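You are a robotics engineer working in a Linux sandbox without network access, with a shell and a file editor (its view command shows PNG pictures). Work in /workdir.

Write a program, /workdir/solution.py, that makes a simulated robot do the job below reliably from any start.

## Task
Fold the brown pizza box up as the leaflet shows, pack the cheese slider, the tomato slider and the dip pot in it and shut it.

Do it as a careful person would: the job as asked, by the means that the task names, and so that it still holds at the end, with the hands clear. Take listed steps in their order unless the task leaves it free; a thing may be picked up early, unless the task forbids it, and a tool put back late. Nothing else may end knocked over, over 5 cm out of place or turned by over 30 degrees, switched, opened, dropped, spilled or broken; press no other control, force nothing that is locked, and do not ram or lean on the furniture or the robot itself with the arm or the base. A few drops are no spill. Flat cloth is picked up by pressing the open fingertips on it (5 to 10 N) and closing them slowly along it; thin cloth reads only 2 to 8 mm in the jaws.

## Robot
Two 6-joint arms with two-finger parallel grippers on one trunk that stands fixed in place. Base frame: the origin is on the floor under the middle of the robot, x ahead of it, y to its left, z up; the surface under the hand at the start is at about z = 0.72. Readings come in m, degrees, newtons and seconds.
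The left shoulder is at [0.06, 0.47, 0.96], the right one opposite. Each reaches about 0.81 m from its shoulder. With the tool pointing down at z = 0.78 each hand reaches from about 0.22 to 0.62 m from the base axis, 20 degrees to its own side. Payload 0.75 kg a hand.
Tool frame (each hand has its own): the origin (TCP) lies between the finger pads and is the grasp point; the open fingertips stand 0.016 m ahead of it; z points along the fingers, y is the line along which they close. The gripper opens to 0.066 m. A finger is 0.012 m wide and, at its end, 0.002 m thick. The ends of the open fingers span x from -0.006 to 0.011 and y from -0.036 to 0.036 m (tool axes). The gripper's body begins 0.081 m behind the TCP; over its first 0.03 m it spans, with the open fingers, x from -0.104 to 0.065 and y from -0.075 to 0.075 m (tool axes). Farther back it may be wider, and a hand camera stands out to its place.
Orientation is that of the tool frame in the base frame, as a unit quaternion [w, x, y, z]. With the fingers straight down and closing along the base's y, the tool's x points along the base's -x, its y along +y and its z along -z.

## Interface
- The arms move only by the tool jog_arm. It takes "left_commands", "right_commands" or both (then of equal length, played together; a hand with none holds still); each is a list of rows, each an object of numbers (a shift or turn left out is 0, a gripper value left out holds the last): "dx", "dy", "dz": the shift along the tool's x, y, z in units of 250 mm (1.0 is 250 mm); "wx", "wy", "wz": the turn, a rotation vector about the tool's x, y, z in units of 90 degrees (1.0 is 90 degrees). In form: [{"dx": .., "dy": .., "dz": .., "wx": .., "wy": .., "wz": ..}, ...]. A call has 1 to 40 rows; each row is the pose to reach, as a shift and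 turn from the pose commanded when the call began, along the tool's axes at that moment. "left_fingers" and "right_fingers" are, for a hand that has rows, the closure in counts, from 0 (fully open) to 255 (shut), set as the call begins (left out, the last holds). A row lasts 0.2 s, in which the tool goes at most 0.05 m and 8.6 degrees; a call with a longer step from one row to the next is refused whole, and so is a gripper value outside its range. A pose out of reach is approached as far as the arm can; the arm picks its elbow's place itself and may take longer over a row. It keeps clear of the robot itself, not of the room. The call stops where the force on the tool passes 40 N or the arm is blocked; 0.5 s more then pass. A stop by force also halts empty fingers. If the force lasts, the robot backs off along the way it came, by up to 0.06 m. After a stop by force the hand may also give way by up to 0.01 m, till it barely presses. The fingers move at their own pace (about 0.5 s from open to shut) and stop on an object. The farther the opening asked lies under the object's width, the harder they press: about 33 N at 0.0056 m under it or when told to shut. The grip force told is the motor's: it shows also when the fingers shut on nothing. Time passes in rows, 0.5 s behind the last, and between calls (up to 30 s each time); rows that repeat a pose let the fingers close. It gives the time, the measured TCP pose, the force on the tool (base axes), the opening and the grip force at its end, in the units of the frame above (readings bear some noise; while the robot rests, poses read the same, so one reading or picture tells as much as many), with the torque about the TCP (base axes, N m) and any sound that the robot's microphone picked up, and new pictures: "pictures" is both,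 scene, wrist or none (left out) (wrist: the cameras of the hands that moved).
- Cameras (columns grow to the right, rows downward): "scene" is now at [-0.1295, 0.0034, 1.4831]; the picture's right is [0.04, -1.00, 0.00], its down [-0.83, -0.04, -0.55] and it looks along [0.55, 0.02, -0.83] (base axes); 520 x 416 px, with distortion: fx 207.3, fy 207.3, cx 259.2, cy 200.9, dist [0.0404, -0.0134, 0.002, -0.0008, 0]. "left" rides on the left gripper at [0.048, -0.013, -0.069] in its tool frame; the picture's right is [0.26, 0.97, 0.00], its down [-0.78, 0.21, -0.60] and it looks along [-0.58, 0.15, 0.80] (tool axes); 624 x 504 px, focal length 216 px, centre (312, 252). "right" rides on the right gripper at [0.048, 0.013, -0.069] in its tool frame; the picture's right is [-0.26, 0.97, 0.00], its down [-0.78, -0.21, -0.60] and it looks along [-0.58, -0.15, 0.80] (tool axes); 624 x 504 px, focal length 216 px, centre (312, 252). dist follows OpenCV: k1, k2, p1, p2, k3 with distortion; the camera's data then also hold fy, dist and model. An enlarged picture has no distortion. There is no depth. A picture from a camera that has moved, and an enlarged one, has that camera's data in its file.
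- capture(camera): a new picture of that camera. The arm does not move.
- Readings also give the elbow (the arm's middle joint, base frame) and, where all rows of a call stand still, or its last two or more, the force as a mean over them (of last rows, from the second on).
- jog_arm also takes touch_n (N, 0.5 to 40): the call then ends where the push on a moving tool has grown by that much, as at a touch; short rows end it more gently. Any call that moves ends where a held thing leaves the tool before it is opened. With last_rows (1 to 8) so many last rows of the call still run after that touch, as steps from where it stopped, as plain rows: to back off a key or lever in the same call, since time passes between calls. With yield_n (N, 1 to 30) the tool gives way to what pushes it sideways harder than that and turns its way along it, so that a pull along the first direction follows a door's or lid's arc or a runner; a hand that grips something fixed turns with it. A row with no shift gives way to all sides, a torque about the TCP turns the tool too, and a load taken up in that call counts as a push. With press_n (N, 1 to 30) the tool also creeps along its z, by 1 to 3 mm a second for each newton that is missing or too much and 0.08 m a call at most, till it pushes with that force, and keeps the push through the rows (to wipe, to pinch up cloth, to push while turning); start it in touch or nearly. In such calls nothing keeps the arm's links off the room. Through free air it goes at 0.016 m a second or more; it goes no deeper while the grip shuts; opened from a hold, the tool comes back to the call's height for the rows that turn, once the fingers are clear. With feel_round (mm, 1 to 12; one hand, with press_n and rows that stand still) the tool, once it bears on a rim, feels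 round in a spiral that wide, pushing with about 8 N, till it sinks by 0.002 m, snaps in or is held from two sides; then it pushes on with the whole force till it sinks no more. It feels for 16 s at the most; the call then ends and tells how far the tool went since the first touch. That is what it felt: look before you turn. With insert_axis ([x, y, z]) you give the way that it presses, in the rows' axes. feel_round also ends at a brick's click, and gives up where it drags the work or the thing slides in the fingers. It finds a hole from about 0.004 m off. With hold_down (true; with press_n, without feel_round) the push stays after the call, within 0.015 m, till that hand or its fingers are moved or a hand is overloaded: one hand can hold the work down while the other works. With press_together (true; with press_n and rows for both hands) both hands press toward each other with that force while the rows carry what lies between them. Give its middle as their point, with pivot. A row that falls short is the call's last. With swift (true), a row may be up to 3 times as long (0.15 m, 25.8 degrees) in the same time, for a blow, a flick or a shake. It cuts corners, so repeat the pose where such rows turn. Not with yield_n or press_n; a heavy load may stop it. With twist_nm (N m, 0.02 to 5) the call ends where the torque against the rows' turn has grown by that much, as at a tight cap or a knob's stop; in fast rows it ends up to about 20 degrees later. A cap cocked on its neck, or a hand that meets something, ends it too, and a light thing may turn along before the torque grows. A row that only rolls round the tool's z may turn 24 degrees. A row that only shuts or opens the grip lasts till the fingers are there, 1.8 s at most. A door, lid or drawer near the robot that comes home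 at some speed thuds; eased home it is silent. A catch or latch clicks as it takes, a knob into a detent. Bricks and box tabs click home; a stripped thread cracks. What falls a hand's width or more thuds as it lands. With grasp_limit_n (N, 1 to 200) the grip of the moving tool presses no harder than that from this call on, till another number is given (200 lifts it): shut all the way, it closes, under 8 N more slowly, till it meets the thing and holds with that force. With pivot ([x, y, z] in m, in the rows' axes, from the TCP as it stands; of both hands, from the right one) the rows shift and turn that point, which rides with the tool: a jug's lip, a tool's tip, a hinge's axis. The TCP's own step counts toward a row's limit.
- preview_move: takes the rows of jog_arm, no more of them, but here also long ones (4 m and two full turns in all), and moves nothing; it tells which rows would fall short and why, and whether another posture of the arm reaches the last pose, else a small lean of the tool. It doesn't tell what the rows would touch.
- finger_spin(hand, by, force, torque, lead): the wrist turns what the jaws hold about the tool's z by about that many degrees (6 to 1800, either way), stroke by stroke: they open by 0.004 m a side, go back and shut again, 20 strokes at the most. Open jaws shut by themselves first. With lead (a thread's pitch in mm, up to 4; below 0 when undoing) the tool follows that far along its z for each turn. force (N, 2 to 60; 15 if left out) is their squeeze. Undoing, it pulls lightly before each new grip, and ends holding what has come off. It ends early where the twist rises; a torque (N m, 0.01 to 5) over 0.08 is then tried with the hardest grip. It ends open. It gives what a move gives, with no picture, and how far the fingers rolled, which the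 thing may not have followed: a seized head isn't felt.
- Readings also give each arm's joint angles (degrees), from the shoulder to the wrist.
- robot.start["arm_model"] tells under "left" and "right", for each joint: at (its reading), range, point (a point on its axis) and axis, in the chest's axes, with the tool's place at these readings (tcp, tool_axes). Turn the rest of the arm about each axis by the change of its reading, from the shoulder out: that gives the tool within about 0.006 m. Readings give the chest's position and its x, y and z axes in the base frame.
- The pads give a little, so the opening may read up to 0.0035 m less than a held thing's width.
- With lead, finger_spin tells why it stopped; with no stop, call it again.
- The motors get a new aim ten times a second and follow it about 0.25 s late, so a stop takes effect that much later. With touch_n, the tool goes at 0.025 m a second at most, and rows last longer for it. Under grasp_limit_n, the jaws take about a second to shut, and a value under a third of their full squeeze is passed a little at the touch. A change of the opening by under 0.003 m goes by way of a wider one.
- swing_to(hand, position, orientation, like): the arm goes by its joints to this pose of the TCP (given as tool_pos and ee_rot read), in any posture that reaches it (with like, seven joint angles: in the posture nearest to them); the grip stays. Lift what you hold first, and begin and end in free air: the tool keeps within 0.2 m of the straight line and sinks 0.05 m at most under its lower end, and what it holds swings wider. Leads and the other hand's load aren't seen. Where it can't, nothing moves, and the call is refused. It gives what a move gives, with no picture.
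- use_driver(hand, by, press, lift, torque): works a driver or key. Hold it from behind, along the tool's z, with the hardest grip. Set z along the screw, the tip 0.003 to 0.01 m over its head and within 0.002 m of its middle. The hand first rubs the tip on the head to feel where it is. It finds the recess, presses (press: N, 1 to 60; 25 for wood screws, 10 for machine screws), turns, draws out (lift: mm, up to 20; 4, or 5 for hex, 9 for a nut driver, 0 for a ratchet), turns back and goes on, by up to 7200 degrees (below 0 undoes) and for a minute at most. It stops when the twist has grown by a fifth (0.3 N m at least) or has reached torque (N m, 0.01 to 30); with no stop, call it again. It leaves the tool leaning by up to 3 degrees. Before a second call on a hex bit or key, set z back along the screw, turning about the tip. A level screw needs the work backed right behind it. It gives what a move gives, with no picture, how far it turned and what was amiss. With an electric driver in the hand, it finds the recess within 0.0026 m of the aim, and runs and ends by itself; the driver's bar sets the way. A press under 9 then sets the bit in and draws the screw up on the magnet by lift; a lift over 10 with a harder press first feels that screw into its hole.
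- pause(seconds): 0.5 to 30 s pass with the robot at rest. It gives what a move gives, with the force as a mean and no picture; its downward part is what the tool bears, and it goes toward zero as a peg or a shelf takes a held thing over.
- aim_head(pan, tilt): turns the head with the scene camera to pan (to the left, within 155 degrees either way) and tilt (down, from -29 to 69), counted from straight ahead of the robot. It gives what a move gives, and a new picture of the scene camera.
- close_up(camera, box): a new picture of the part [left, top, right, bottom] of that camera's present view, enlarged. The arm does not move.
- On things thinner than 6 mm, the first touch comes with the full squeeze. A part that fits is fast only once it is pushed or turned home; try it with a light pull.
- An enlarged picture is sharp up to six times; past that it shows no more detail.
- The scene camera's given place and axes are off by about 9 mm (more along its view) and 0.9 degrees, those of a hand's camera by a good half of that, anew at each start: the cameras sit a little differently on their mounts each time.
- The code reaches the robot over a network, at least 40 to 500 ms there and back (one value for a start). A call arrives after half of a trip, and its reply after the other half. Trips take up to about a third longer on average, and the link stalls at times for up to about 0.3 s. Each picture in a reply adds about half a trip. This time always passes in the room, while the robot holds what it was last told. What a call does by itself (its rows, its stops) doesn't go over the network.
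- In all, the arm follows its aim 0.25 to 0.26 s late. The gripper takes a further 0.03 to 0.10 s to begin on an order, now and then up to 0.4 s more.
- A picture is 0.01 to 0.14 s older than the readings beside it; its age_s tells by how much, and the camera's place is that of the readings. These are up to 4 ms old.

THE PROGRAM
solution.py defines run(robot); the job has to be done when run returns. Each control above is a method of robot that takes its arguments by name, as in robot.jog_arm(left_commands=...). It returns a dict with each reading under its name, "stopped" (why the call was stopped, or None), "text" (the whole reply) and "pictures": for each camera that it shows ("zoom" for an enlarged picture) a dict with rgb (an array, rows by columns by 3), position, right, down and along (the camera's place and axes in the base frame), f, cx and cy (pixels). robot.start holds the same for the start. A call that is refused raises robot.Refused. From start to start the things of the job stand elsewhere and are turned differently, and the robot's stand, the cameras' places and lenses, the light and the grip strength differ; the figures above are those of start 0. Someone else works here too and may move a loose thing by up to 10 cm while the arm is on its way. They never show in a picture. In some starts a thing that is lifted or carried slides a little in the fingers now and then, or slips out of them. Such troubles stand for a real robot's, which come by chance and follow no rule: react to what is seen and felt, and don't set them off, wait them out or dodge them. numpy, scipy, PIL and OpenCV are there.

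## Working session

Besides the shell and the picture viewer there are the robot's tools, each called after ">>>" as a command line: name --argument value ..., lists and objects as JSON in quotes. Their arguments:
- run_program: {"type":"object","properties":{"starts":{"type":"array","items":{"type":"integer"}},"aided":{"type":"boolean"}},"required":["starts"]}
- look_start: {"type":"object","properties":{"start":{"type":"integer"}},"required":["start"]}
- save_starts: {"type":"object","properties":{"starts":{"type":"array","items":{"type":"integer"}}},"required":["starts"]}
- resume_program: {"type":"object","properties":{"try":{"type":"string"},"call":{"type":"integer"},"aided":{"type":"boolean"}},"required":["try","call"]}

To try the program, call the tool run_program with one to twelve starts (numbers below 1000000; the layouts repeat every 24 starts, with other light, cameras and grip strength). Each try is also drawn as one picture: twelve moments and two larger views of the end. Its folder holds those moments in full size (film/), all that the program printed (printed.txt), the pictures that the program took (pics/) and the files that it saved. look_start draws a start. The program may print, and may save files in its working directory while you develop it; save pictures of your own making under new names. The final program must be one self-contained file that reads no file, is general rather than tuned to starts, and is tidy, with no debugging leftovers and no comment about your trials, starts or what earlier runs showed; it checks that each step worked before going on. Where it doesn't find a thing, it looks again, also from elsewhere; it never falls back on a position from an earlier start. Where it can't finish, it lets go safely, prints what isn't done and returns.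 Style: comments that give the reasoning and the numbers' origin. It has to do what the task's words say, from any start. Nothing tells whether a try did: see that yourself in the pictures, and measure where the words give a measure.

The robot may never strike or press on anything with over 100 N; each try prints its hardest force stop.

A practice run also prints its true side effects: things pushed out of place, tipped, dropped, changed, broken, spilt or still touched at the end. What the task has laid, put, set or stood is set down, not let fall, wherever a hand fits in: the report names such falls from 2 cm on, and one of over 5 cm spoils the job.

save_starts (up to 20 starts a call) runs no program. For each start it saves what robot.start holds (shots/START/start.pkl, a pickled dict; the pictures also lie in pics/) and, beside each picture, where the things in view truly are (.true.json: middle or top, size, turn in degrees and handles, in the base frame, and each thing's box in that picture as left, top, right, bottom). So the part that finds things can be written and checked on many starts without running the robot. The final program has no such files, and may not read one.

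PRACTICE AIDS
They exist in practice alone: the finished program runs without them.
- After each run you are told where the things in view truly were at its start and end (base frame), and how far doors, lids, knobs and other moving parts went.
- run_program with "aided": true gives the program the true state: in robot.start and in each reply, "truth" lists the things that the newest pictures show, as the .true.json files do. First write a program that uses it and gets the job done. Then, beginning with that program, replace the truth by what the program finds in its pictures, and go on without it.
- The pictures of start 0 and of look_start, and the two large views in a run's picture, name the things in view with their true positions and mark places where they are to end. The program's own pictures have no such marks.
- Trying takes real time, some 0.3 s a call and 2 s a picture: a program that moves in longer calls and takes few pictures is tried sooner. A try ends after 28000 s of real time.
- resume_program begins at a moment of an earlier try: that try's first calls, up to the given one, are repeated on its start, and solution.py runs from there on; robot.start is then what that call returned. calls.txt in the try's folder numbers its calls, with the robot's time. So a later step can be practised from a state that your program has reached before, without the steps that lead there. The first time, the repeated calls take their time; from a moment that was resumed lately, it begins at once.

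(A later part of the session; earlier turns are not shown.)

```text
truly, parts that move: brown pizza box right front ear turns from 90 (shut) to 0 (open) degrees: -0 at the start, -0 to -0 on the way, -0 at the end; brown pizza box right side turns from 90 (shut) to 0 (open) degrees: 0 at the start, 0 to 0 on the way, 0 at the end; brown pizza box back wall turns from 90 (shut) to 0 (open) degrees: -0 at the start, -0 to -0 on the way, -0 at the end; brown pizza box front wall turns from 90 (shut) to 0 (open) degrees: -0 at the start, -0 to -0 on the way, -0 at the end; brown pizza box left side turns from 90 (shut) to 0 (open) degrees: 0 at the start, 0 to 0 on the way, 0 at the end; brown pizza box right back ear turns from 90 (shut) to 0 (open) degrees: 0 at the start, 0 to 0 on the way, 0 at the end; brown pizza box wall top turns from 90 (shut) to 0 (open) degrees: -0 at the start, -0 to -0 on the way, -0 at the end; brown pizza box left back ear turns from 90 (shut) to 0 (open) degrees: 0 at the start, 0 to 0 on the way, 0 at the end

start 7: the program ran to its end; ended at 122 s after 57 calls; force stops 0; side effects: none; picture: runs/051_start7/film.png
truly, at the start (base frame, m): brown pizza box middle [0.337, -0.239, 0.721], turned 141.0 degrees; cheese slider middle [0.486, 0.049, 0.745], turned 31.0 degrees; brown pizza box inside top [0.336, -0.24, 0.723], turned 141.0 degrees; tomato slider middle [0.441, 0.125, 0.745], turned 71.0 degrees; dip pot middle [0.531, -0.026, 0.738], turned 31.0 degrees; pizza box leaflet middle [0.43, -0.511, 0.853], turned -133.0 degrees; brown pizza box left side middle [0.433, -0.318, 0.721], turned to 0.0 degrees (shut 90.0, open 0.0); brown pizza box left front ear middle [0.508, -0.227, 0.721],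 turned to -0.0 degrees (shut 90.0, open 0.0); brown pizza box left back ear middle [0.359, -0.409, 0.721], turned to 0.0 degrees (shut 90.0, open 0.0); yellow t-shirt middle [0.675, -0.29, 0.764], its own corners (two of the hem, then the upper outer ends) [[0.614, -0.362, 0.723], [0.669, -0.269, 0.722], [0.708, -0.438, 0.732], [0.584, -0.296, 0.721]], the middle of its top edge [0.775, -0.235, 0.724], 12% lying open; brown pizza box front wall middle [0.413, -0.147, 0.721], turned to -0.0 degrees (shut 90.0, open 0.0); brown pizza box back wall middle [0.262, -0.331, 0.721], turned to -0.0 degrees (shut 90.0, open 0.0); brown pizza box wall top middle [0.433, -0.123, 0.721], turned to -0.0 degrees (shut 90.0, open 0.0); brown pizza box inner wall middle [0.452, -0.1, 0.721], turned to -0.0 degrees (shut 90.0, open 0.0); brown pizza box left lid wing middle [0.275, -0.494, 0.721], turned to 0.0 degrees (shut 90.0, open 0.0); brown pizza box right front ear middle [0.316, -0.07, 0.721], turned to -0.0 degrees (shut 90.0, open 0.0)
truly, at the end (base frame, m): brown pizza box middle [0.337, -0.239, 0.721], turned 141.0 degrees; cheese slider middle [0.486, 0.049, 0.745], turned 31.0 degrees; brown pizza box inside top [0.336, -0.24, 0.723], turned 141.0 degrees; tomato slider middle [0.441, 0.125, 0.745], turned 71.0 degrees; dip pot middle [0.531, -0.026, 0.738], turned 31.0 degrees; order tray middle [0.486, 0.049, 0.724], turned 31.0 degrees; brown pizza box inner wall middle [0.452, -0.1, 0.721], turned to -0.0 degrees (shut 90.0, open 0.0); brown pizza box wall top middle [0.433, -0.123, 0.721], turned to -0.0 degrees (shut 90.0, open 0.0); brown pizza box front wall middle [0.413, -0.147, 0.721], turned to -0.0 degrees (shut 90.0, open 0.0); brown pizza box left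 front ear middle [0.508, -0.227, 0.721], turned to -0.0 degrees (shut 90.0, open 0.0); brown pizza box right front ear middle [0.316, -0.07, 0.721], turned to -0.0 degrees (shut 90.0, open 0.0); yellow t-shirt middle [0.675, -0.29, 0.764], its own corners (two of the hem, then the upper outer ends) [[0.614, -0.362, 0.723], [0.669, -0.269, 0.722], [0.708, -0.438, 0.732], [0.584, -0.296, 0.721]], the middle of its top edge [0.775, -0.235, 0.724], 12% lying open; brown pizza box left side middle [0.433, -0.318, 0.721], turned to 0.0 degrees (shut 90.0, open 0.0); red t-shirt middle [0.834, -0.131, 0.764], its own corners (two of the hem, then the upper outer ends) [[0.773, -0.203, 0.723], [0.828, -0.11, 0.722], [0.867, -0.279, 0.732], [0.743, -0.137, 0.721]], the middle of its top edge [0.934, -0.076, 0.724], 12% lying open; brown pizza box right side middle [0.241, -0.16, 0.721], turned to 0.0 degrees (shut 90.0, open 0.0); brown pizza box back wall middle [0.262, -0.331, 0.721], turned to -0.0 degrees (shut 90.0, open 0.0)
truly, parts that move: brown pizza box left side turns from 90 (shut) to 0 (open) degrees: 0 at the start, 0 to 0 on the way, 0 at the end; brown pizza box left front ear turns from 90 (shut) to 0 (open) degrees: -0 at the start, -0 to -0 on the way, -0 at the end; brown pizza box left back ear turns from 90 (shut) to 0 (open) degrees: 0 at the start, 0 to 0 on the way, 0 at the end; brown pizza box front wall turns from 90 (shut) to 0 (open) degrees: -0 at the start, -0 to -0 on the way, -0 at the end; brown pizza box back wall turns from 90 (shut) to 0 (open) degrees: -0 at the start, -0 to -0 on the way, -0 at the end; brown pizza box wall top turns from 90 (shut) to 0 (open) degrees: -0 at the start, -0 to -0 on the way, -0 at the end; brown pizza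 box inner wall turns from 90 (shut) to 0 (open) degrees: -0 at the start, -0 to -0 on the way, -0 at the end; brown pizza box left lid wing turns from 90 (shut) to 0 (open) degrees: 0 at the start, 0 to 0 on the way, 0 at the end

start 8: the program ran to its end; ended at 115 s after 52 calls; force stops 0; side effects: none; picture: runs/051_start8/film.png
truly, at the start (base frame, m): brown pizza box middle [0.366, -0.165, 0.721], turned 113.0 degrees; cheese slider middle [0.638, 0.099, 0.745], turned 139.0 degrees; brown pizza box inside top [0.364, -0.165, 0.723], turned 113.0 degrees; tomato slider middle [0.58, 0.033, 0.745], turned 179.0 degrees; dip pot middle [0.696, 0.166, 0.738], turned 139.0 degrees; brown pizza box left side middle [0.415, -0.279, 0.721], turned to 0.0 degrees (shut 90.0, open 0.0); brown pizza box front wall middle [0.475, -0.118, 0.721], turned to -0.0 degrees (shut 90.0, open 0.0); brown pizza box left front ear middle [0.523, -0.232, 0.721], turned to -0.0 degrees (shut 90.0, open 0.0); brown pizza box wall top middle [0.504, -0.105, 0.721], turned to -0.0 degrees (shut 90.0, open 0.0); brown pizza box right front ear middle [0.425, -0.004, 0.721], turned to -0.0 degrees (shut 90.0, open 0.0); brown pizza box back wall middle [0.256, -0.212, 0.721], turned to -0.0 degrees (shut 90.0, open 0.0); brown pizza box left back ear middle [0.306, -0.325, 0.721], turned to 0.0 degrees (shut 90.0, open 0.0); brown pizza box inner wall middle [0.532, -0.093, 0.721], turned to -0.0 degrees (shut 90.0, open 0.0); brown pizza box right side middle [0.317, -0.05, 0.721], turned to 0.0 degrees (shut 90.0, open 0.0); pizza box leaflet middle [0.517, -0.469, 0.853], turned -139.0 degrees; brown pizza box right back ear middle [0.209, -0.097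, 0.721], turned to 0.0 degrees (shut 90.0, open 0.0)
truly, at the end (base frame, m): brown pizza box middle [0.366, -0.165, 0.721], turned 113.0 degrees; cheese slider middle [0.638, 0.099, 0.745], turned 139.0 degrees; brown pizza box inside top [0.364, -0.165, 0.723], turned 113.0 degrees; tomato slider middle [0.58, 0.033, 0.745], turned 179.0 degrees; dip pot middle [0.696, 0.166, 0.738], turned 139.0 degrees; order tray middle [0.638, 0.099, 0.724], turned 139.0 degrees; brown pizza box inner wall middle [0.532, -0.093, 0.721], turned to -0.0 degrees (shut 90.0, open 0.0); brown pizza box wall top middle [0.504, -0.105, 0.721], turned to -0.0 degrees (shut 90.0, open 0.0); brown pizza box right front ear middle [0.425, -0.004, 0.721], turned to -0.0 degrees (shut 90.0, open 0.0); brown pizza box front wall middle [0.475, -0.118, 0.721], turned to -0.0 degrees (shut 90.0, open 0.0); brown pizza box left back ear middle [0.306, -0.325, 0.721], turned to 0.0 degrees (shut 90.0, open 0.0); pizza box leaflet middle [0.517, -0.469, 0.853], turned -139.0 degrees; brown pizza box left side middle [0.415, -0.279, 0.721], turned to 0.0 degrees (shut 90.0, open 0.0); brown pizza box left front ear middle [0.523, -0.232, 0.721], turned to -0.0 degrees (shut 90.0, open 0.0); brown pizza box right side middle [0.317, -0.05, 0.721], turned to 0.0 degrees (shut 90.0, open 0.0); yellow t-shirt middle [0.745, -0.22, 0.764], its own corners (two of the hem, then the upper outer ends) [[0.685, -0.291, 0.723], [0.74, -0.199, 0.722], [0.779, -0.367, 0.732], [0.655, -0.226, 0.721]], the middle of its top edge [0.845, -0.164, 0.724], 12% lying open
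truly, parts that move: brown pizza box left side turns from 90 (shut) to 0 (open) degrees: 0 at the start, 0 to 0 on the way, 0 at the end; brown pizza box front wall turns from 90 (shut) to 0 (open) degrees: -0 at the start, -0 to -0 on the way, -0 at the end; brown pizza box left front ear turns from 90 (shut) to 0 (open) degrees: -0 at the start, -0 to -0 on the way, -0 at the end; brown pizza box wall top turns from 90 (shut) to 0 (open) degrees: -0 at the start, -0 to -0 on the way, -0 at the end; brown pizza box right front ear turns from 90 (shut) to 0 (open) degrees: -0 at the start, -0 to -0 on the way, -0 at the end; brown pizza box back wall turns from 90 (shut) to 0 (open) degrees: -0 at the start, -0 to -0 on the way, -0 at the end; brown pizza box left back ear turns from 90 (shut) to 0 (open) degrees: 0 at the start, 0 to 0 on the way, 0 at the end; brown pizza box inner wall turns from 90 (shut) to 0 (open) degrees: -0 at the start, -0 to -0 on the way, -0 at the end

start 9: the program ran to its end; ended at 113 s after 55 calls; force stops 0; side effects: none; picture: runs/051_start9/film.png
truly, at the start (base frame, m): brown pizza box middle [0.315, -0.225, 0.721], turned 133.0 degrees; cheese slider middle [0.521, 0.11, 0.745], turned -14.0 degrees; brown pizza box inside top [0.314, -0.227, 0.723], turned 133.0 degrees; tomato slider middle [0.542, 0.195, 0.745], turned 26.0 degrees; dip pot middle [0.501, 0.024, 0.738], turned -14.0 degrees; brown pizza box right front ear middle [0.316, -0.055, 0.721], turned to -0.0 degrees (shut 90.0, open 0.0); brown pizza box left side middle [0.4, -0.316, 0.721], turned to 0.0 degrees (shut 90.0, open 0.0); brown pizza box front wall middle [0.402, -0.144, 0.721], turned to -0.0 degrees (shut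 90.0, open 0.0); order tray middle [0.521, 0.11, 0.724], turned -14.0 degrees; brown pizza box back wall middle [0.228, -0.307, 0.721], turned to -0.0 degrees (shut 90.0, open 0.0); brown pizza box wall top middle [0.424, -0.123, 0.721], turned to -0.0 degrees (shut 90.0, open 0.0); brown pizza box right side middle [0.23, -0.135, 0.721], turned to 0.0 degrees (shut 90.0, open 0.0); brown pizza box left front ear middle [0.485, -0.236, 0.721], turned to -0.0 degrees (shut 90.0, open 0.0); brown pizza box inner wall middle [0.447, -0.102, 0.721], turned to -0.0 degrees (shut 90.0, open 0.0); brown pizza box left back ear middle [0.314, -0.396, 0.721], turned to 0.0 degrees (shut 90.0, open 0.0); pizza box leaflet middle [0.453, -0.529, 0.853], turned -132.0 degrees
truly, at the end (base frame, m): brown pizza box middle [0.315, -0.225, 0.721], turned 133.0 degrees; cheese slider middle [0.521, 0.11, 0.745], turned -14.0 degrees; brown pizza box inside top [0.314, -0.227, 0.723], turned 133.0 degrees; tomato slider middle [0.542, 0.195, 0.745], turned 26.0 degrees; dip pot middle [0.501, 0.024, 0.738], turned -14.0 degrees; order tray middle [0.521, 0.11, 0.724], turned -14.0 degrees; brown pizza box inner wall middle [0.447, -0.102, 0.721], turned to -0.0 degrees (shut 90.0, open 0.0); pizza box leaflet middle [0.453, -0.529, 0.853], turned -132.0 degrees; brown pizza box wall top middle [0.424, -0.123, 0.721], turned to -0.0 degrees (shut 90.0, open 0.0); brown pizza box front wall middle [0.402, -0.144, 0.721], turned to -0.0 degrees (shut 90.0, open 0.0); brown pizza box right front ear middle [0.316, -0.055, 0.721], turned to -0.0 degrees (shut 90.0, open 0.0); brown pizza box left side middle [0.4, -0.316, 0.721], turned to 0.0 degrees (shut 90.0, open 0.0); brown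 pizza box left back ear middle [0.314, -0.396, 0.721], turned to 0.0 degrees (shut 90.0, open 0.0); brown pizza box left front ear middle [0.485, -0.236, 0.721], turned to -0.0 degrees (shut 90.0, open 0.0); brown pizza box left lid wing middle [0.22, -0.47, 0.721], turned to 0.0 degrees (shut 90.0, open 0.0); brown pizza box back wall middle [0.228, -0.307, 0.721], turned to -0.0 degrees (shut 90.0, open 0.0)
truly, parts that move: brown pizza box right front ear turns from 90 (shut) to 0 (open) degrees: -0 at the start, -0 to -0 on the way, -0 at the end; brown pizza box left side turns from 90 (shut) to 0 (open) degrees: 0 at the start, 0 to 0 on the way, 0 at the end; brown pizza box front wall turns from 90 (shut) to 0 (open) degrees: -0 at the start, -0 to -0 on the way, -0 at the end; brown pizza box back wall turns from 90 (shut) to 0 (open) degrees: -0 at the start, -0 to -0 on the way, -0 at the end; brown pizza box wall top turns from 90 (shut) to 0 (open) degrees: -0 at the start, -0 to -0 on the way, -0 at the end; brown pizza box right side turns from 90 (shut) to 0 (open) degrees: 0 at the start, 0 to 0 on the way, 0 at the end; brown pizza box left front ear turns from 90 (shut) to 0 (open) degrees: -0 at the start, -0 to -0 on the way, -0 at the end; brown pizza box inner wall turns from 90 (shut) to 0 (open) degrees: -0 at the start, -0 to -0 on the way, -0 at the end

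start 13: the program ran to its end; ended at 131 s after 55 calls; force stops 0; side effects: none; picture: runs/051_start13/film.png
truly, at the start (base frame, m): brown pizza box middle [0.405, -0.178, 0.721], turned 127.0 degrees; cheese slider middle [0.607, 0.176, 0.745], turned -29.0 degrees; brown pizza box inside top [0.404, -0.179, 0.723], turned 127.0 degrees; tomato slider middle [0.65, 0.253, 0.745], turned 11.0 degrees; dip pot middle [0.564, 0.099, 0.738], turned -29.0 degrees; brown pizza box right side middle [0.331, -0.079, 0.721], turned to 0.0 degrees (shut 90.0, open 0.0); brown pizza box right back ear middle [0.237, -0.149, 0.721], turned to 0.0 degrees (shut 90.0, open 0.0); brown pizza box back wall middle [0.309, -0.25, 0.721], turned to -0.0 degrees (shut 90.0, open 0.0); brown pizza box right front ear middle [0.425, -0.009, 0.721], turned to -0.0 degrees (shut 90.0, open 0.0); brown pizza box front wall middle [0.501, -0.107, 0.721], turned to -0.0 degrees (shut 90.0, open 0.0); brown pizza box right lid wing middle [0.147, -0.229, 0.721], turned to 0.0 degrees (shut 90.0, open 0.0); brown pizza box wall top middle [0.525, -0.089, 0.721], turned to -0.0 degrees (shut 90.0, open 0.0); brown pizza box left side middle [0.479, -0.278, 0.721], turned to 0.0 degrees (shut 90.0, open 0.0); brown pizza box lid middle [0.218, -0.318, 0.721], turned to 0.0 degrees (shut 90.0, open 0.0); brown pizza box left back ear middle [0.385, -0.348, 0.721], turned to 0.0 degrees (shut 90.0, open 0.0); brown pizza box inner wall middle [0.55, -0.07, 0.721], turned to -0.0 degrees (shut 90.0, open 0.0)
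truly, at the end (base frame, m): brown pizza box middle [0.405, -0.178, 0.721], turned 127.0 degrees; cheese slider middle [0.607, 0.176, 0.745], turned -29.0 degrees; brown pizza box inside top [0.404, -0.179, 0.723], turned 127.0 degrees; tomato slider middle [0.65, 0.253, 0.745], turned 11.0 degrees; dip pot middle [0.564, 0.099, 0.738], turned -29.0 degrees; order tray middle [0.607, 0.176, 0.724], turned -29.0 degrees; brown pizza box inner wall middle [0.55, -0.07, 0.721], turned to -0.0 degrees (shut 90.0, open 0.0); brown pizza box right front ear middle [0.425, -0.009, 0.721], turned to -0.0 degrees (shut 90.0, open 0.0); pizza box leaflet middle [0.51, -0.444, 0.853], turned -141.0 degrees; brown pizza box wall top middle [0.525, -0.089, 0.721], turned to -0.0 degrees (shut 90.0, open 0.0); brown pizza box front wall middle [0.501, -0.107, 0.721], turned to -0.0 degrees (shut 90.0, open 0.0); brown pizza box left side middle [0.479, -0.278, 0.721], turned to 0.0 degrees (shut 90.0, open 0.0); brown pizza box left back ear middle [0.385, -0.348, 0.721], turned to 0.0 degrees (shut 90.0, open 0.0); brown pizza box left front ear middle [0.573, -0.208, 0.721], turned to -0.0 degrees (shut 90.0, open 0.0); brown pizza box back wall middle [0.309, -0.25, 0.721], turned to -0.0 degrees (shut 90.0, open 0.0); brown pizza box right side middle [0.331, -0.079, 0.721], turned to 0.0 degrees (shut 90.0, open 0.0)
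truly, parts that move: brown pizza box right side turns from 90 (shut) to 0 (open) degrees: 0 at the start, 0 to 0 on the way, 0 at the end; brown pizza box right back ear turns from 90 (shut) to 0 (open) degrees: 0 at the start, 0 to 0 on the way, 0 at the end; brown pizza box back wall turns from 90 (shut) to 0 (open) degrees: -0 at the start, -0 to -0 on the way, -0 at the end; brown pizza box right front ear turns from 90 (shut) to 0 (open) degrees: -0 at the start, -0 to -0 on the way, -0 at the end; brown pizza box front wall turns from 90 (shut) to 0 (open) degrees: -0 at the start, -0 to -0 on the way, -0 at the end; brown pizza box right lid wing turns from 90 (shut) to 0 (open) degrees: 0 at the start, 0 to 0 on the way, 0 at the end; brown pizza box wall top turns from 90 (shut) to 0 (open) degrees: -0 at the start, -0 to -0 on the way, -0 at the end; brown pizza box left side turns from 90 (shut) to 0 (open) degrees: 0 at the start, 0 to 0 on the way, 0 at the end

start 19: the program ran to its end; ended at 102 s after 55 calls; force stops 0; side effects: none; picture: runs/051_start19/film.png
truly, at the start (base frame, m): brown pizza box middle [0.352, -0.226, 0.721], turned 101.0 degrees; cheese slider middle [0.491, 0.144, 0.745], turned -32.0 degrees; brown pizza box inside top [0.35, -0.226, 0.723], turned 101.0 degrees; tomato slider middle [0.537, 0.219, 0.745], turned 8.0 degrees; dip pot middle [0.445, 0.069, 0.738], turned -32.0 degrees; order tray middle [0.491, 0.144, 0.724], turned -32.0 degrees; brown pizza box right side middle [0.329, -0.104, 0.721], turned to 0.0 degrees (shut 90.0, open 0.0); brown pizza box right back ear middle [0.213, -0.126, 0.721], turned to 0.0 degrees (shut 90.0, open 0.0); brown pizza box back wall middle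 [0.235, -0.248, 0.721], turned to -0.0 degrees (shut 90.0, open 0.0); brown pizza box right front ear middle [0.444, -0.082, 0.721], turned to -0.0 degrees (shut 90.0, open 0.0); brown pizza box front wall middle [0.469, -0.204, 0.721], turned to -0.0 degrees (shut 90.0, open 0.0); brown pizza box wall top middle [0.499, -0.198, 0.721], turned to 0.0 degrees (shut 90.0, open 0.0); brown pizza box left side middle [0.375, -0.348, 0.721], turned to 0.0 degrees (shut 90.0, open 0.0); brown pizza box inner wall middle [0.529, -0.193, 0.721], turned to 0.0 degrees (shut 90.0, open 0.0); brown pizza box right lid wing middle [0.098, -0.158, 0.721], turned to 0.0 degrees (shut 90.0, open 0.0); brown pizza box lid middle [0.123, -0.269, 0.721], turned to 0.0 degrees (shut 90.0, open 0.0)
truly, at the end (base frame, m): brown pizza box middle [0.352, -0.226, 0.721], turned 101.0 degrees; cheese slider middle [0.491, 0.144, 0.745], turned -32.0 degrees; brown pizza box inside top [0.35, -0.226, 0.723], turned 101.0 degrees; tomato slider middle [0.537, 0.219, 0.745], turned 8.0 degrees; dip pot middle [0.445, 0.069, 0.738], turned -32.0 degrees; order tray middle [0.491, 0.144, 0.724], turned -32.0 degrees; brown pizza box right front ear middle [0.444, -0.082, 0.721], turned to -0.0 degrees (shut 90.0, open 0.0); pizza box leaflet middle [0.464, -0.538, 0.853], turned -138.0 degrees; brown pizza box right side middle [0.329, -0.104, 0.721], turned to 0.0 degrees (shut 90.0, open 0.0); brown pizza box left back ear middle [0.259, -0.37, 0.721], turned to 0.0 degrees (shut 90.0, open 0.0); brown pizza box left side middle [0.375, -0.348, 0.721], turned to 0.0 degrees (shut 90.0, open 0.0); brown pizza box wall top middle [0.499, -0.198, 0.721], turned to 0.0 degrees (shut 90.0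, open 0.0); brown pizza box front wall middle [0.469, -0.204, 0.721], turned to -0.0 degrees (shut 90.0, open 0.0); brown pizza box inner wall middle [0.529, -0.193, 0.721], turned to 0.0 degrees (shut 90.0, open 0.0); brown pizza box left lid wing middle [0.14, -0.382, 0.721], turned to 0.0 degrees (shut 90.0, open 0.0); brown pizza box left front ear middle [0.49, -0.326, 0.721], turned to -0.0 degrees (shut 90.0, open 0.0)
truly, parts that move: brown pizza box right side turns from 90 (shut) to 0 (open) degrees: 0 at the start, 0 to 0 on the way, 0 at the end; brown pizza box right back ear turns from 90 (shut) to 0 (open) degrees: 0 at the start, 0 to 0 on the way, 0 at the end; brown pizza box back wall turns from 90 (shut) to 0 (open) degrees: -0 at the start, -0 to -0 on the way, -0 at the end; brown pizza box right front ear turns from 90 (shut) to 0 (open) degrees: -0 at the start, -0 to -0 on the way, -0 at the end; brown pizza box front wall turns from 90 (shut) to 0 (open) degrees: -0 at the start, -0 to -0 on the way, -0 at the end; brown pizza box wall top turns from 90 (shut) to 0 (open) degrees: 0 at the start, 0 to 0 on the way, 0 at the end; brown pizza box left side turns from 90 (shut) to 0 (open) degrees: 0 at the start, 0 to 0 on the way, 0 at the end; brown pizza box inner wall turns from 90 (shut) to 0 (open) degrees: 0 at the start, 0 to 0 on the way, 0 at the end

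start 22: the program ran to its end; ended at 140 s after 79 calls; force stops 0; side effects: none; picture: runs/051_start22/film.png
truly, at the start (base frame, m): brown pizza box middle [0.286, -0.218, 0.721], turned 132.0 degrees; cheese slider middle [0.5, 0.097, 0.745], turned -84.0 degrees; brown pizza box inside top [0.285, -0.219, 0.723], turned 132.0 degrees; tomato slider middle [0.588, 0.107, 0.745], turned -44.0 degrees; dip pot middle [0.413, 0.088, 0.738], turned -84.0 degrees; order tray middle [0.5, 0.097, 0.724], turned -84.0 degrees; brown pizza box right front ear middle [0.289, -0.047, 0.721], turned to -0.0 degrees (shut 90.0, open 0.0); brown pizza box left side middle [0.37, -0.309, 0.721], turned to 0.0 degrees (shut 90.0, open 0.0); brown pizza box left front ear middle [0.456, -0.23, 0.721], turned to -0.0 degrees (shut 90.0, open 0.0); brown pizza box inner wall middle [0.419, -0.096, 0.721], turned to -0.0 degrees (shut 90.0, open 0.0); brown pizza box front wall middle [0.374, -0.137, 0.721], turned to -0.0 degrees (shut 90.0, open 0.0); brown pizza box wall top middle [0.397, -0.116, 0.721], turned to -0.0 degrees (shut 90.0, open 0.0); brown pizza box left back ear middle [0.283, -0.388, 0.721], turned to 0.0 degrees (shut 90.0, open 0.0); pizza box leaflet middle [0.442, -0.527, 0.853], turned -143.0 degrees; brown pizza box back wall middle [0.198, -0.298, 0.721], turned to -0.0 degrees (shut 90.0, open 0.0); brown pizza box right side middle [0.202, -0.126, 0.721], turned to 0.0 degrees (shut 90.0, open 0.0)
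truly, at the end (base frame, m): brown pizza box middle [0.286, -0.218, 0.721], turned 132.0 degrees; cheese slider middle [0.5, 0.097, 0.745], turned -84.0 degrees; brown pizza box inside top [0.285, -0.219, 0.723], turned 132.0 degrees; tomato slider middle [0.588, 0.107, 0.745], turned -44.0 degrees; dip pot middle [0.413, 0.088, 0.738], turned -84.0 degrees; order tray middle [0.5, 0.097, 0.724], turned -84.0 degrees; brown pizza box inner wall middle [0.419, -0.096, 0.721], turned to -0.0 degrees (shut 90.0, open 0.0); brown pizza box right front ear middle [0.289, -0.047, 0.721], turned to -0.0 degrees (shut 90.0, open 0.0); brown pizza box left side middle [0.37, -0.309, 0.721], turned to 0.0 degrees (shut 90.0, open 0.0); brown pizza box wall top middle [0.397, -0.116, 0.721], turned to -0.0 degrees (shut 90.0, open 0.0); pizza box leaflet middle [0.442, -0.527, 0.853], turned -143.0 degrees; brown pizza box left front ear middle [0.456, -0.23, 0.721], turned to -0.0 degrees (shut 90.0, open 0.0); brown pizza box front wall middle [0.374, -0.137, 0.721], turned to -0.0 degrees (shut 90.0, open 0.0); brown pizza box left back ear middle [0.283, -0.388, 0.721], turned to 0.0 degrees (shut 90.0, open 0.0); brown pizza box back wall middle [0.198, -0.298, 0.721], turned to -0.0 degrees (shut 90.0, open 0.0); brown pizza box right side middle [0.202, -0.126, 0.721], turned to 0.0 degrees (shut 90.0, open 0.0)
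truly, parts that move: brown pizza box right front ear turns from 90 (shut) to 0 (open) degrees: -0 at the start, -0 to -0 on the way, -0 at the end; brown pizza box left side turns from 90 (shut) to 0 (open) degrees: 0 at the start, 0 to 0 on the way, 0 at the end; brown pizza box left front ear turns from 90 (shut) to 0 (open) degrees: -0 at the start, -0 to -0 on the way, -0 at the end; brown pizza box inner wall turns from 90 (shut) to 0 (open) degrees: -0 at the start, -0 to -0 on the way, -0 at the end; brown pizza box front wall turns from 90 (shut) to 0 (open) degrees: -0 at the start, -0 to -0 on the way, -0 at the end; brown pizza box wall top turns from 90 (shut) to 0 (open) degrees: -0 at the start, -0 to -0 on the way, -0 at the end; brown pizza box left back ear turns from 90 (shut) to 0 (open) degrees: 0 at the start, 0 to 0 on the way, 0 at the end; brown pizza box back wall turns from 90 (shut) to 0 (open) degrees: -0 at the start, -0 to -0 on the way, -0 at the end
Looking again: the right hand fell short

start 23: the program ran to its end; ended at 121 s after 56 calls; force stops 0; side effects: none; picture: runs/051_start23/film.png
truly, at the start (base frame, m): brown pizza box middle [0.355, -0.229, 0.721], turned 135.0 degrees; cheese slider middle [0.539, 0.078, 0.745], turned -171.0 degrees; brown pizza box inside top [0.354, -0.23, 0.723], turned 135.0 degrees; tomato slider middle [0.553, -0.009, 0.745], turned -131.0 degrees; dip pot middle [0.525, 0.165, 0.738], turned -171.0 degrees; brown pizza box left side middle [0.444, -0.316, 0.721], turned to 0.0 degrees (shut 90.0, open 0.0); brown pizza box front wall middle [0.439, -0.144, 0.721], turned to -0.0 degrees (shut 90.0, open 0.0); brown pizza box back wall middle [0.271,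 -0.314, 0.721], turned to -0.0 degrees (shut 90.0, open 0.0); brown pizza box left front ear middle [0.526, -0.232, 0.721], turned to -0.0 degrees (shut 90.0, open 0.0); brown pizza box left back ear middle [0.361, -0.4, 0.721], turned to 0.0 degrees (shut 90.0, open 0.0); brown pizza box wall top middle [0.46, -0.122, 0.721], turned to -0.0 degrees (shut 90.0, open 0.0); brown pizza box right side middle [0.266, -0.142, 0.721], turned to 0.0 degrees (shut 90.0, open 0.0); brown pizza box inner wall middle [0.482, -0.1, 0.721], turned to -0.0 degrees (shut 90.0, open 0.0); pizza box leaflet middle [0.428, -0.513, 0.853], turned -137.0 degrees; brown pizza box right front ear middle [0.349, -0.058, 0.721], turned to -0.0 degrees (shut 90.0, open 0.0); order tray middle [0.539, 0.078, 0.724], turned -171.0 degrees
truly, at the end (base frame, m): brown pizza box middle [0.355, -0.229, 0.721], turned 135.0 degrees; cheese slider middle [0.539, 0.078, 0.745], turned -171.0 degrees; brown pizza box inside top [0.354, -0.23, 0.723], turned 135.0 degrees; tomato slider middle [0.553, -0.009, 0.745], turned -131.0 degrees; dip pot middle [0.525, 0.165, 0.738], turned -171.0 degrees; order tray middle [0.539, 0.078, 0.724], turned -171.0 degrees; brown pizza box inner wall middle [0.482, -0.1, 0.721], turned to -0.0 degrees (shut 90.0, open 0.0); brown pizza box wall top middle [0.46, -0.122, 0.721], turned to -0.0 degrees (shut 90.0, open 0.0); brown pizza box front wall middle [0.439, -0.144, 0.721], turned to -0.0 degrees (shut 90.0, open 0.0); brown pizza box right front ear middle [0.349, -0.058, 0.721], turned to -0.0 degrees (shut 90.0, open 0.0); brown pizza box left front ear middle [0.526, -0.232, 0.721], turned to -0.0 degrees (shut 90.0, open 0.0); yellow t-shirt middle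 [0.675, -0.29, 0.764], its own corners (two of the hem, then the upper outer ends) [[0.614, -0.362, 0.723], [0.669, -0.269, 0.722], [0.708, -0.438, 0.732], [0.584, -0.296, 0.721]], the middle of its top edge [0.775, -0.235, 0.724], 12% lying open; red t-shirt middle [0.834, -0.131, 0.764], its own corners (two of the hem, then the upper outer ends) [[0.773, -0.203, 0.723], [0.828, -0.11, 0.722], [0.867, -0.279, 0.732], [0.743, -0.137, 0.721]], the middle of its top edge [0.934, -0.076, 0.724], 12% lying open; brown pizza box right side middle [0.266, -0.142, 0.721], turned to 0.0 degrees (shut 90.0, open 0.0); brown pizza box left side middle [0.444, -0.316, 0.721], turned to 0.0 degrees (shut 90.0, open 0.0); brown pizza box back wall middle [0.271, -0.314, 0.721], turned to -0.0 degrees (shut 90.0, open 0.0)
truly, parts that move: brown pizza box left side turns from 90 (shut) to 0 (open) degrees: 0 at the start, 0 to 0 on the way, 0 at the end; brown pizza box front wall turns from 90 (shut) to 0 (open) degrees: -0 at the start, -0 to -0 on the way, -0 at the end; brown pizza box back wall turns from 90 (shut) to 0 (open) degrees: -0 at the start, -0 to -0 on the way, -0 at the end; brown pizza box left front ear turns from 90 (shut) to 0 (open) degrees: -0 at the start, -0 to -0 on the way, -0 at the end; brown pizza box left back ear turns from 90 (shut) to 0 (open) degrees: 0 at the start, 0 to 0 on the way, 0 at the end; brown pizza box wall top turns from 90 (shut) to 0 (open) degrees: -0 at the start, -0 to -0 on the way, -0 at the end; brown pizza box right side turns from 90 (shut) to 0 (open) degrees: 0 at the start, 0 to 0 on the way, 0 at the end; brown pizza box inner wall turns from 90 (shut) to 0 (open) degrees: -0 at the start, -0 to -0 on the way, -0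 at the end

start 10: the program ran to its end; ended at 116 s after 55 calls; force stops 0; side effects: none; picture: runs/051_start10/film.png
truly, at the start (base frame, m): brown pizza box middle [0.413, -0.24, 0.721], turned 119.0 degrees; cheese slider middle [0.517, 0.159, 0.745], turned -43.0 degrees; brown pizza box inside top [0.411, -0.241, 0.723], turned 119.0 degrees; tomato slider middle [0.577, 0.223, 0.745], turned -3.0 degrees; dip pot middle [0.457, 0.095, 0.738], turned -43.0 degrees; order tray middle [0.517, 0.159, 0.724], turned -43.0 degrees; brown pizza box right side middle [0.353, -0.131, 0.721], turned to 0.0 degrees (shut 90.0, open 0.0); brown pizza box right back ear middle [0.25, -0.188, 0.721], turned to 0.0 degrees (shut 90.0, open 0.0); brown pizza box back wall middle [0.308, -0.298, 0.721], turned to -0.0 degrees (shut 90.0, open 0.0); brown pizza box right front ear middle [0.456, -0.075, 0.721], turned to -0.0 degrees (shut 90.0, open 0.0); brown pizza box right lid wing middle [0.151, -0.255, 0.721], turned to 0.0 degrees (shut 90.0, open 0.0); brown pizza box front wall middle [0.518, -0.183, 0.721], turned to -0.0 degrees (shut 90.0, open 0.0); brown pizza box lid middle [0.208, -0.352, 0.721], turned to 0.0 degrees (shut 90.0, open 0.0); brown pizza box wall top middle [0.545, -0.168, 0.721], turned to -0.0 degrees (shut 90.0, open 0.0); brown pizza box left side middle [0.473, -0.349, 0.721], turned to 0.0 degrees (shut 90.0, open 0.0); brown pizza box left back ear middle [0.37, -0.405, 0.721], turned to 0.0 degrees (shut 90.0, open 0.0)
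truly, at the end (base frame, m): brown pizza box middle [0.413, -0.24, 0.721], turned 119.0 degrees; cheese slider middle [0.517, 0.159, 0.745], turned -43.0 degrees; brown pizza box inside top [0.411, -0.241, 0.723], turned 119.0 degrees; tomato slider middle [0.577, 0.223, 0.745], turned -3.0 degrees; dip pot middle [0.457, 0.095, 0.738], turned -43.0 degrees; order tray middle [0.517, 0.159, 0.724], turned -43.0 degrees; brown pizza box right front ear middle [0.456, -0.075, 0.721], turned to -0.0 degrees (shut 90.0, open 0.0); pizza box leaflet middle [0.559, -0.507, 0.853], turned -137.0 degrees; brown pizza box right side middle [0.353, -0.131, 0.721], turned to 0.0 degrees (shut 90.0, open 0.0); brown pizza box left back ear middle [0.37, -0.405, 0.721], turned to 0.0 degrees (shut 90.0, open 0.0); brown pizza box left side middle [0.473, -0.349, 0.721], turned to 0.0 degrees (shut 90.0, open 0.0); brown pizza box inner wall middle [0.571, -0.153, 0.721], turned to -0.0 degrees (shut 90.0, open 0.0); brown pizza box wall top middle [0.545, -0.168, 0.721], turned to -0.0 degrees (shut 90.0, open 0.0); brown pizza box front wall middle [0.518, -0.183, 0.721], turned to -0.0 degrees (shut 90.0, open 0.0); brown pizza box back wall middle [0.308, -0.298, 0.721], turned to -0.0 degrees (shut 90.0, open 0.0); brown pizza box left lid wing middle [0.26, -0.454, 0.721], turned to 0.0 degrees (shut 90.0, open 0.0)
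truly, parts that move: brown pizza box right side turns from 90 (shut) to 0 (open) degrees: 0 at the start, 0 to 0 on the way, 0 at the end; brown pizza box right back ear turns from 90 (shut) to 0 (open) degrees: 0 at the start, 0 to 0 on the way, 0 at the end; brown pizza box back wall turns from 90 (shut) to 0 (open) degrees: -0 at the start, -0 to -0 on the way, -0 at the end; brown pizza box right front ear turns from 90 (shut) to 0 (open) degrees: -0 at the start, -0 to -0 on the way, -0 at the end; brown pizza box right lid wing turns from 90 (shut) to 0 (open) degrees: 0 at the start, 0 to 0 on the way, 0 at the end; brown pizza box front wall turns from 90 (shut) to 0 (open) degrees: -0 at the start, -0 to -0 on the way, -0 at the end; brown pizza box lid turns from 90 (shut) to 0 (open) degrees: 0 at the start, 0 to 0 on the way, 0 at the end; brown pizza box wall top turns from 90 (shut) to 0 (open) degrees: -0 at the start, -0 to -0 on the way, -0 at the end

start 18: the program ran to its end; ended at 114 s after 55 calls; force stops 0; side effects: none; picture: runs/051_start18/film.png
truly, at the start (base frame, m): brown pizza box middle [0.352, -0.179, 0.721], turned 110.0 degrees; cheese slider middle [0.612, 0.164, 0.745], turned -73.0 degrees; brown pizza box inside top [0.351, -0.179, 0.723], turned 110.0 degrees; tomato slider middle [0.696, 0.19, 0.745], turned -33.0 degrees; dip pot middle [0.528, 0.137, 0.738], turned -73.0 degrees; brown pizza box front wall middle [0.465, -0.138, 0.721], turned to -0.0 degrees (shut 90.0, open 0.0); brown pizza box left side middle [0.395, -0.295, 0.721], turned to 0.0 degrees (shut 90.0, open 0.0); brown pizza box wall top middle [0.494, -0.127, 0.721], turned to -0.0 degrees (shut 90.0, open 0.0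); brown pizza box back wall middle [0.24, -0.219, 0.721], turned to -0.0 degrees (shut 90.0, open 0.0); brown pizza box right side middle [0.31, -0.062, 0.721], turned to 0.0 degrees (shut 90.0, open 0.0); brown pizza box left front ear middle [0.505, -0.255, 0.721], turned to -0.0 degrees (shut 90.0, open 0.0); brown pizza box right front ear middle [0.421, -0.022, 0.721], turned to -0.0 degrees (shut 90.0, open 0.0); brown pizza box inner wall middle [0.522, -0.117, 0.721], turned to -0.0 degrees (shut 90.0, open 0.0); brown pizza box left back ear middle [0.284, -0.335, 0.721], turned to 0.0 degrees (shut 90.0, open 0.0); pizza box leaflet middle [0.495, -0.443, 0.853], turned -135.0 degrees; brown pizza box lid middle [0.133, -0.258, 0.721], turned to 0.0 degrees (shut 90.0, open 0.0)
truly, at the end (base frame, m): brown pizza box middle [0.352, -0.179, 0.721], turned 110.0 degrees; cheese slider middle [0.612, 0.164, 0.745], turned -73.0 degrees; brown pizza box inside top [0.351, -0.179, 0.723], turned 110.0 degrees; tomato slider middle [0.696, 0.19, 0.745], turned -33.0 degrees; dip pot middle [0.528, 0.137, 0.738], turned -73.0 degrees; order tray middle [0.612, 0.164, 0.724], turned -73.0 degrees; pizza box leaflet middle [0.495, -0.443, 0.853], turned -135.0 degrees; brown pizza box right front ear middle [0.421, -0.022, 0.721], turned to -0.0 degrees (shut 90.0, open 0.0); brown pizza box left side middle [0.395, -0.295, 0.721], turned to 0.0 degrees (shut 90.0, open 0.0); brown pizza box left front ear middle [0.505, -0.255, 0.721], turned to -0.0 degrees (shut 90.0, open 0.0); brown pizza box inner wall middle [0.522, -0.117, 0.721], turned to -0.0 degrees (shut 90.0, open 0.0); brown pizza box left back ear middle [0.284, -0.335, 0.721], turned to 0.0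 degrees (shut 90.0, open 0.0); brown pizza box front wall middle [0.465, -0.138, 0.721], turned to -0.0 degrees (shut 90.0, open 0.0); brown pizza box wall top middle [0.494, -0.127, 0.721], turned to -0.0 degrees (shut 90.0, open 0.0); brown pizza box right side middle [0.31, -0.062, 0.721], turned to 0.0 degrees (shut 90.0, open 0.0); brown pizza box back wall middle [0.24, -0.219, 0.721], turned to -0.0 degrees (shut 90.0, open 0.0)
truly, parts that move: brown pizza box front wall turns from 90 (shut) to 0 (open) degrees: -0 at the start, -0 to -0 on the way, -0 at the end; brown pizza box left side turns from 90 (shut) to 0 (open) degrees: 0 at the start, 0 to 0 on the way, 0 at the end; brown pizza box wall top turns from 90 (shut) to 0 (open) degrees: -0 at the start, -0 to -0 on the way, -0 at the end; brown pizza box back wall turns from 90 (shut) to 0 (open) degrees: -0 at the start, -0 to -0 on the way, -0 at the end; brown pizza box right side turns from 90 (shut) to 0 (open) degrees: 0 at the start, 0 to 0 on the way, 0 at the end; brown pizza box left front ear turns from 90 (shut) to 0 (open) degrees: -0 at the start, -0 to -0 on the way, -0 at the end; brown pizza box right front ear turns from 90 (shut) to 0 (open) degrees: -0 at the start, -0 to -0 on the way, -0 at the end; brown pizza box inner wall turns from 90 (shut) to 0 (open) degrees: -0 at the start, -0 to -0 on the way, -0 at the end
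```

```bash
cd /workdir; for d in $(ls -d runs/050*); do echo "== $d"; cut -c1-220 $d/log.txt | grep -v "^ *\(File\|~\|\^\)"; done
```

```text
ls: cannot access 'runs/050*': No such file or directory
```

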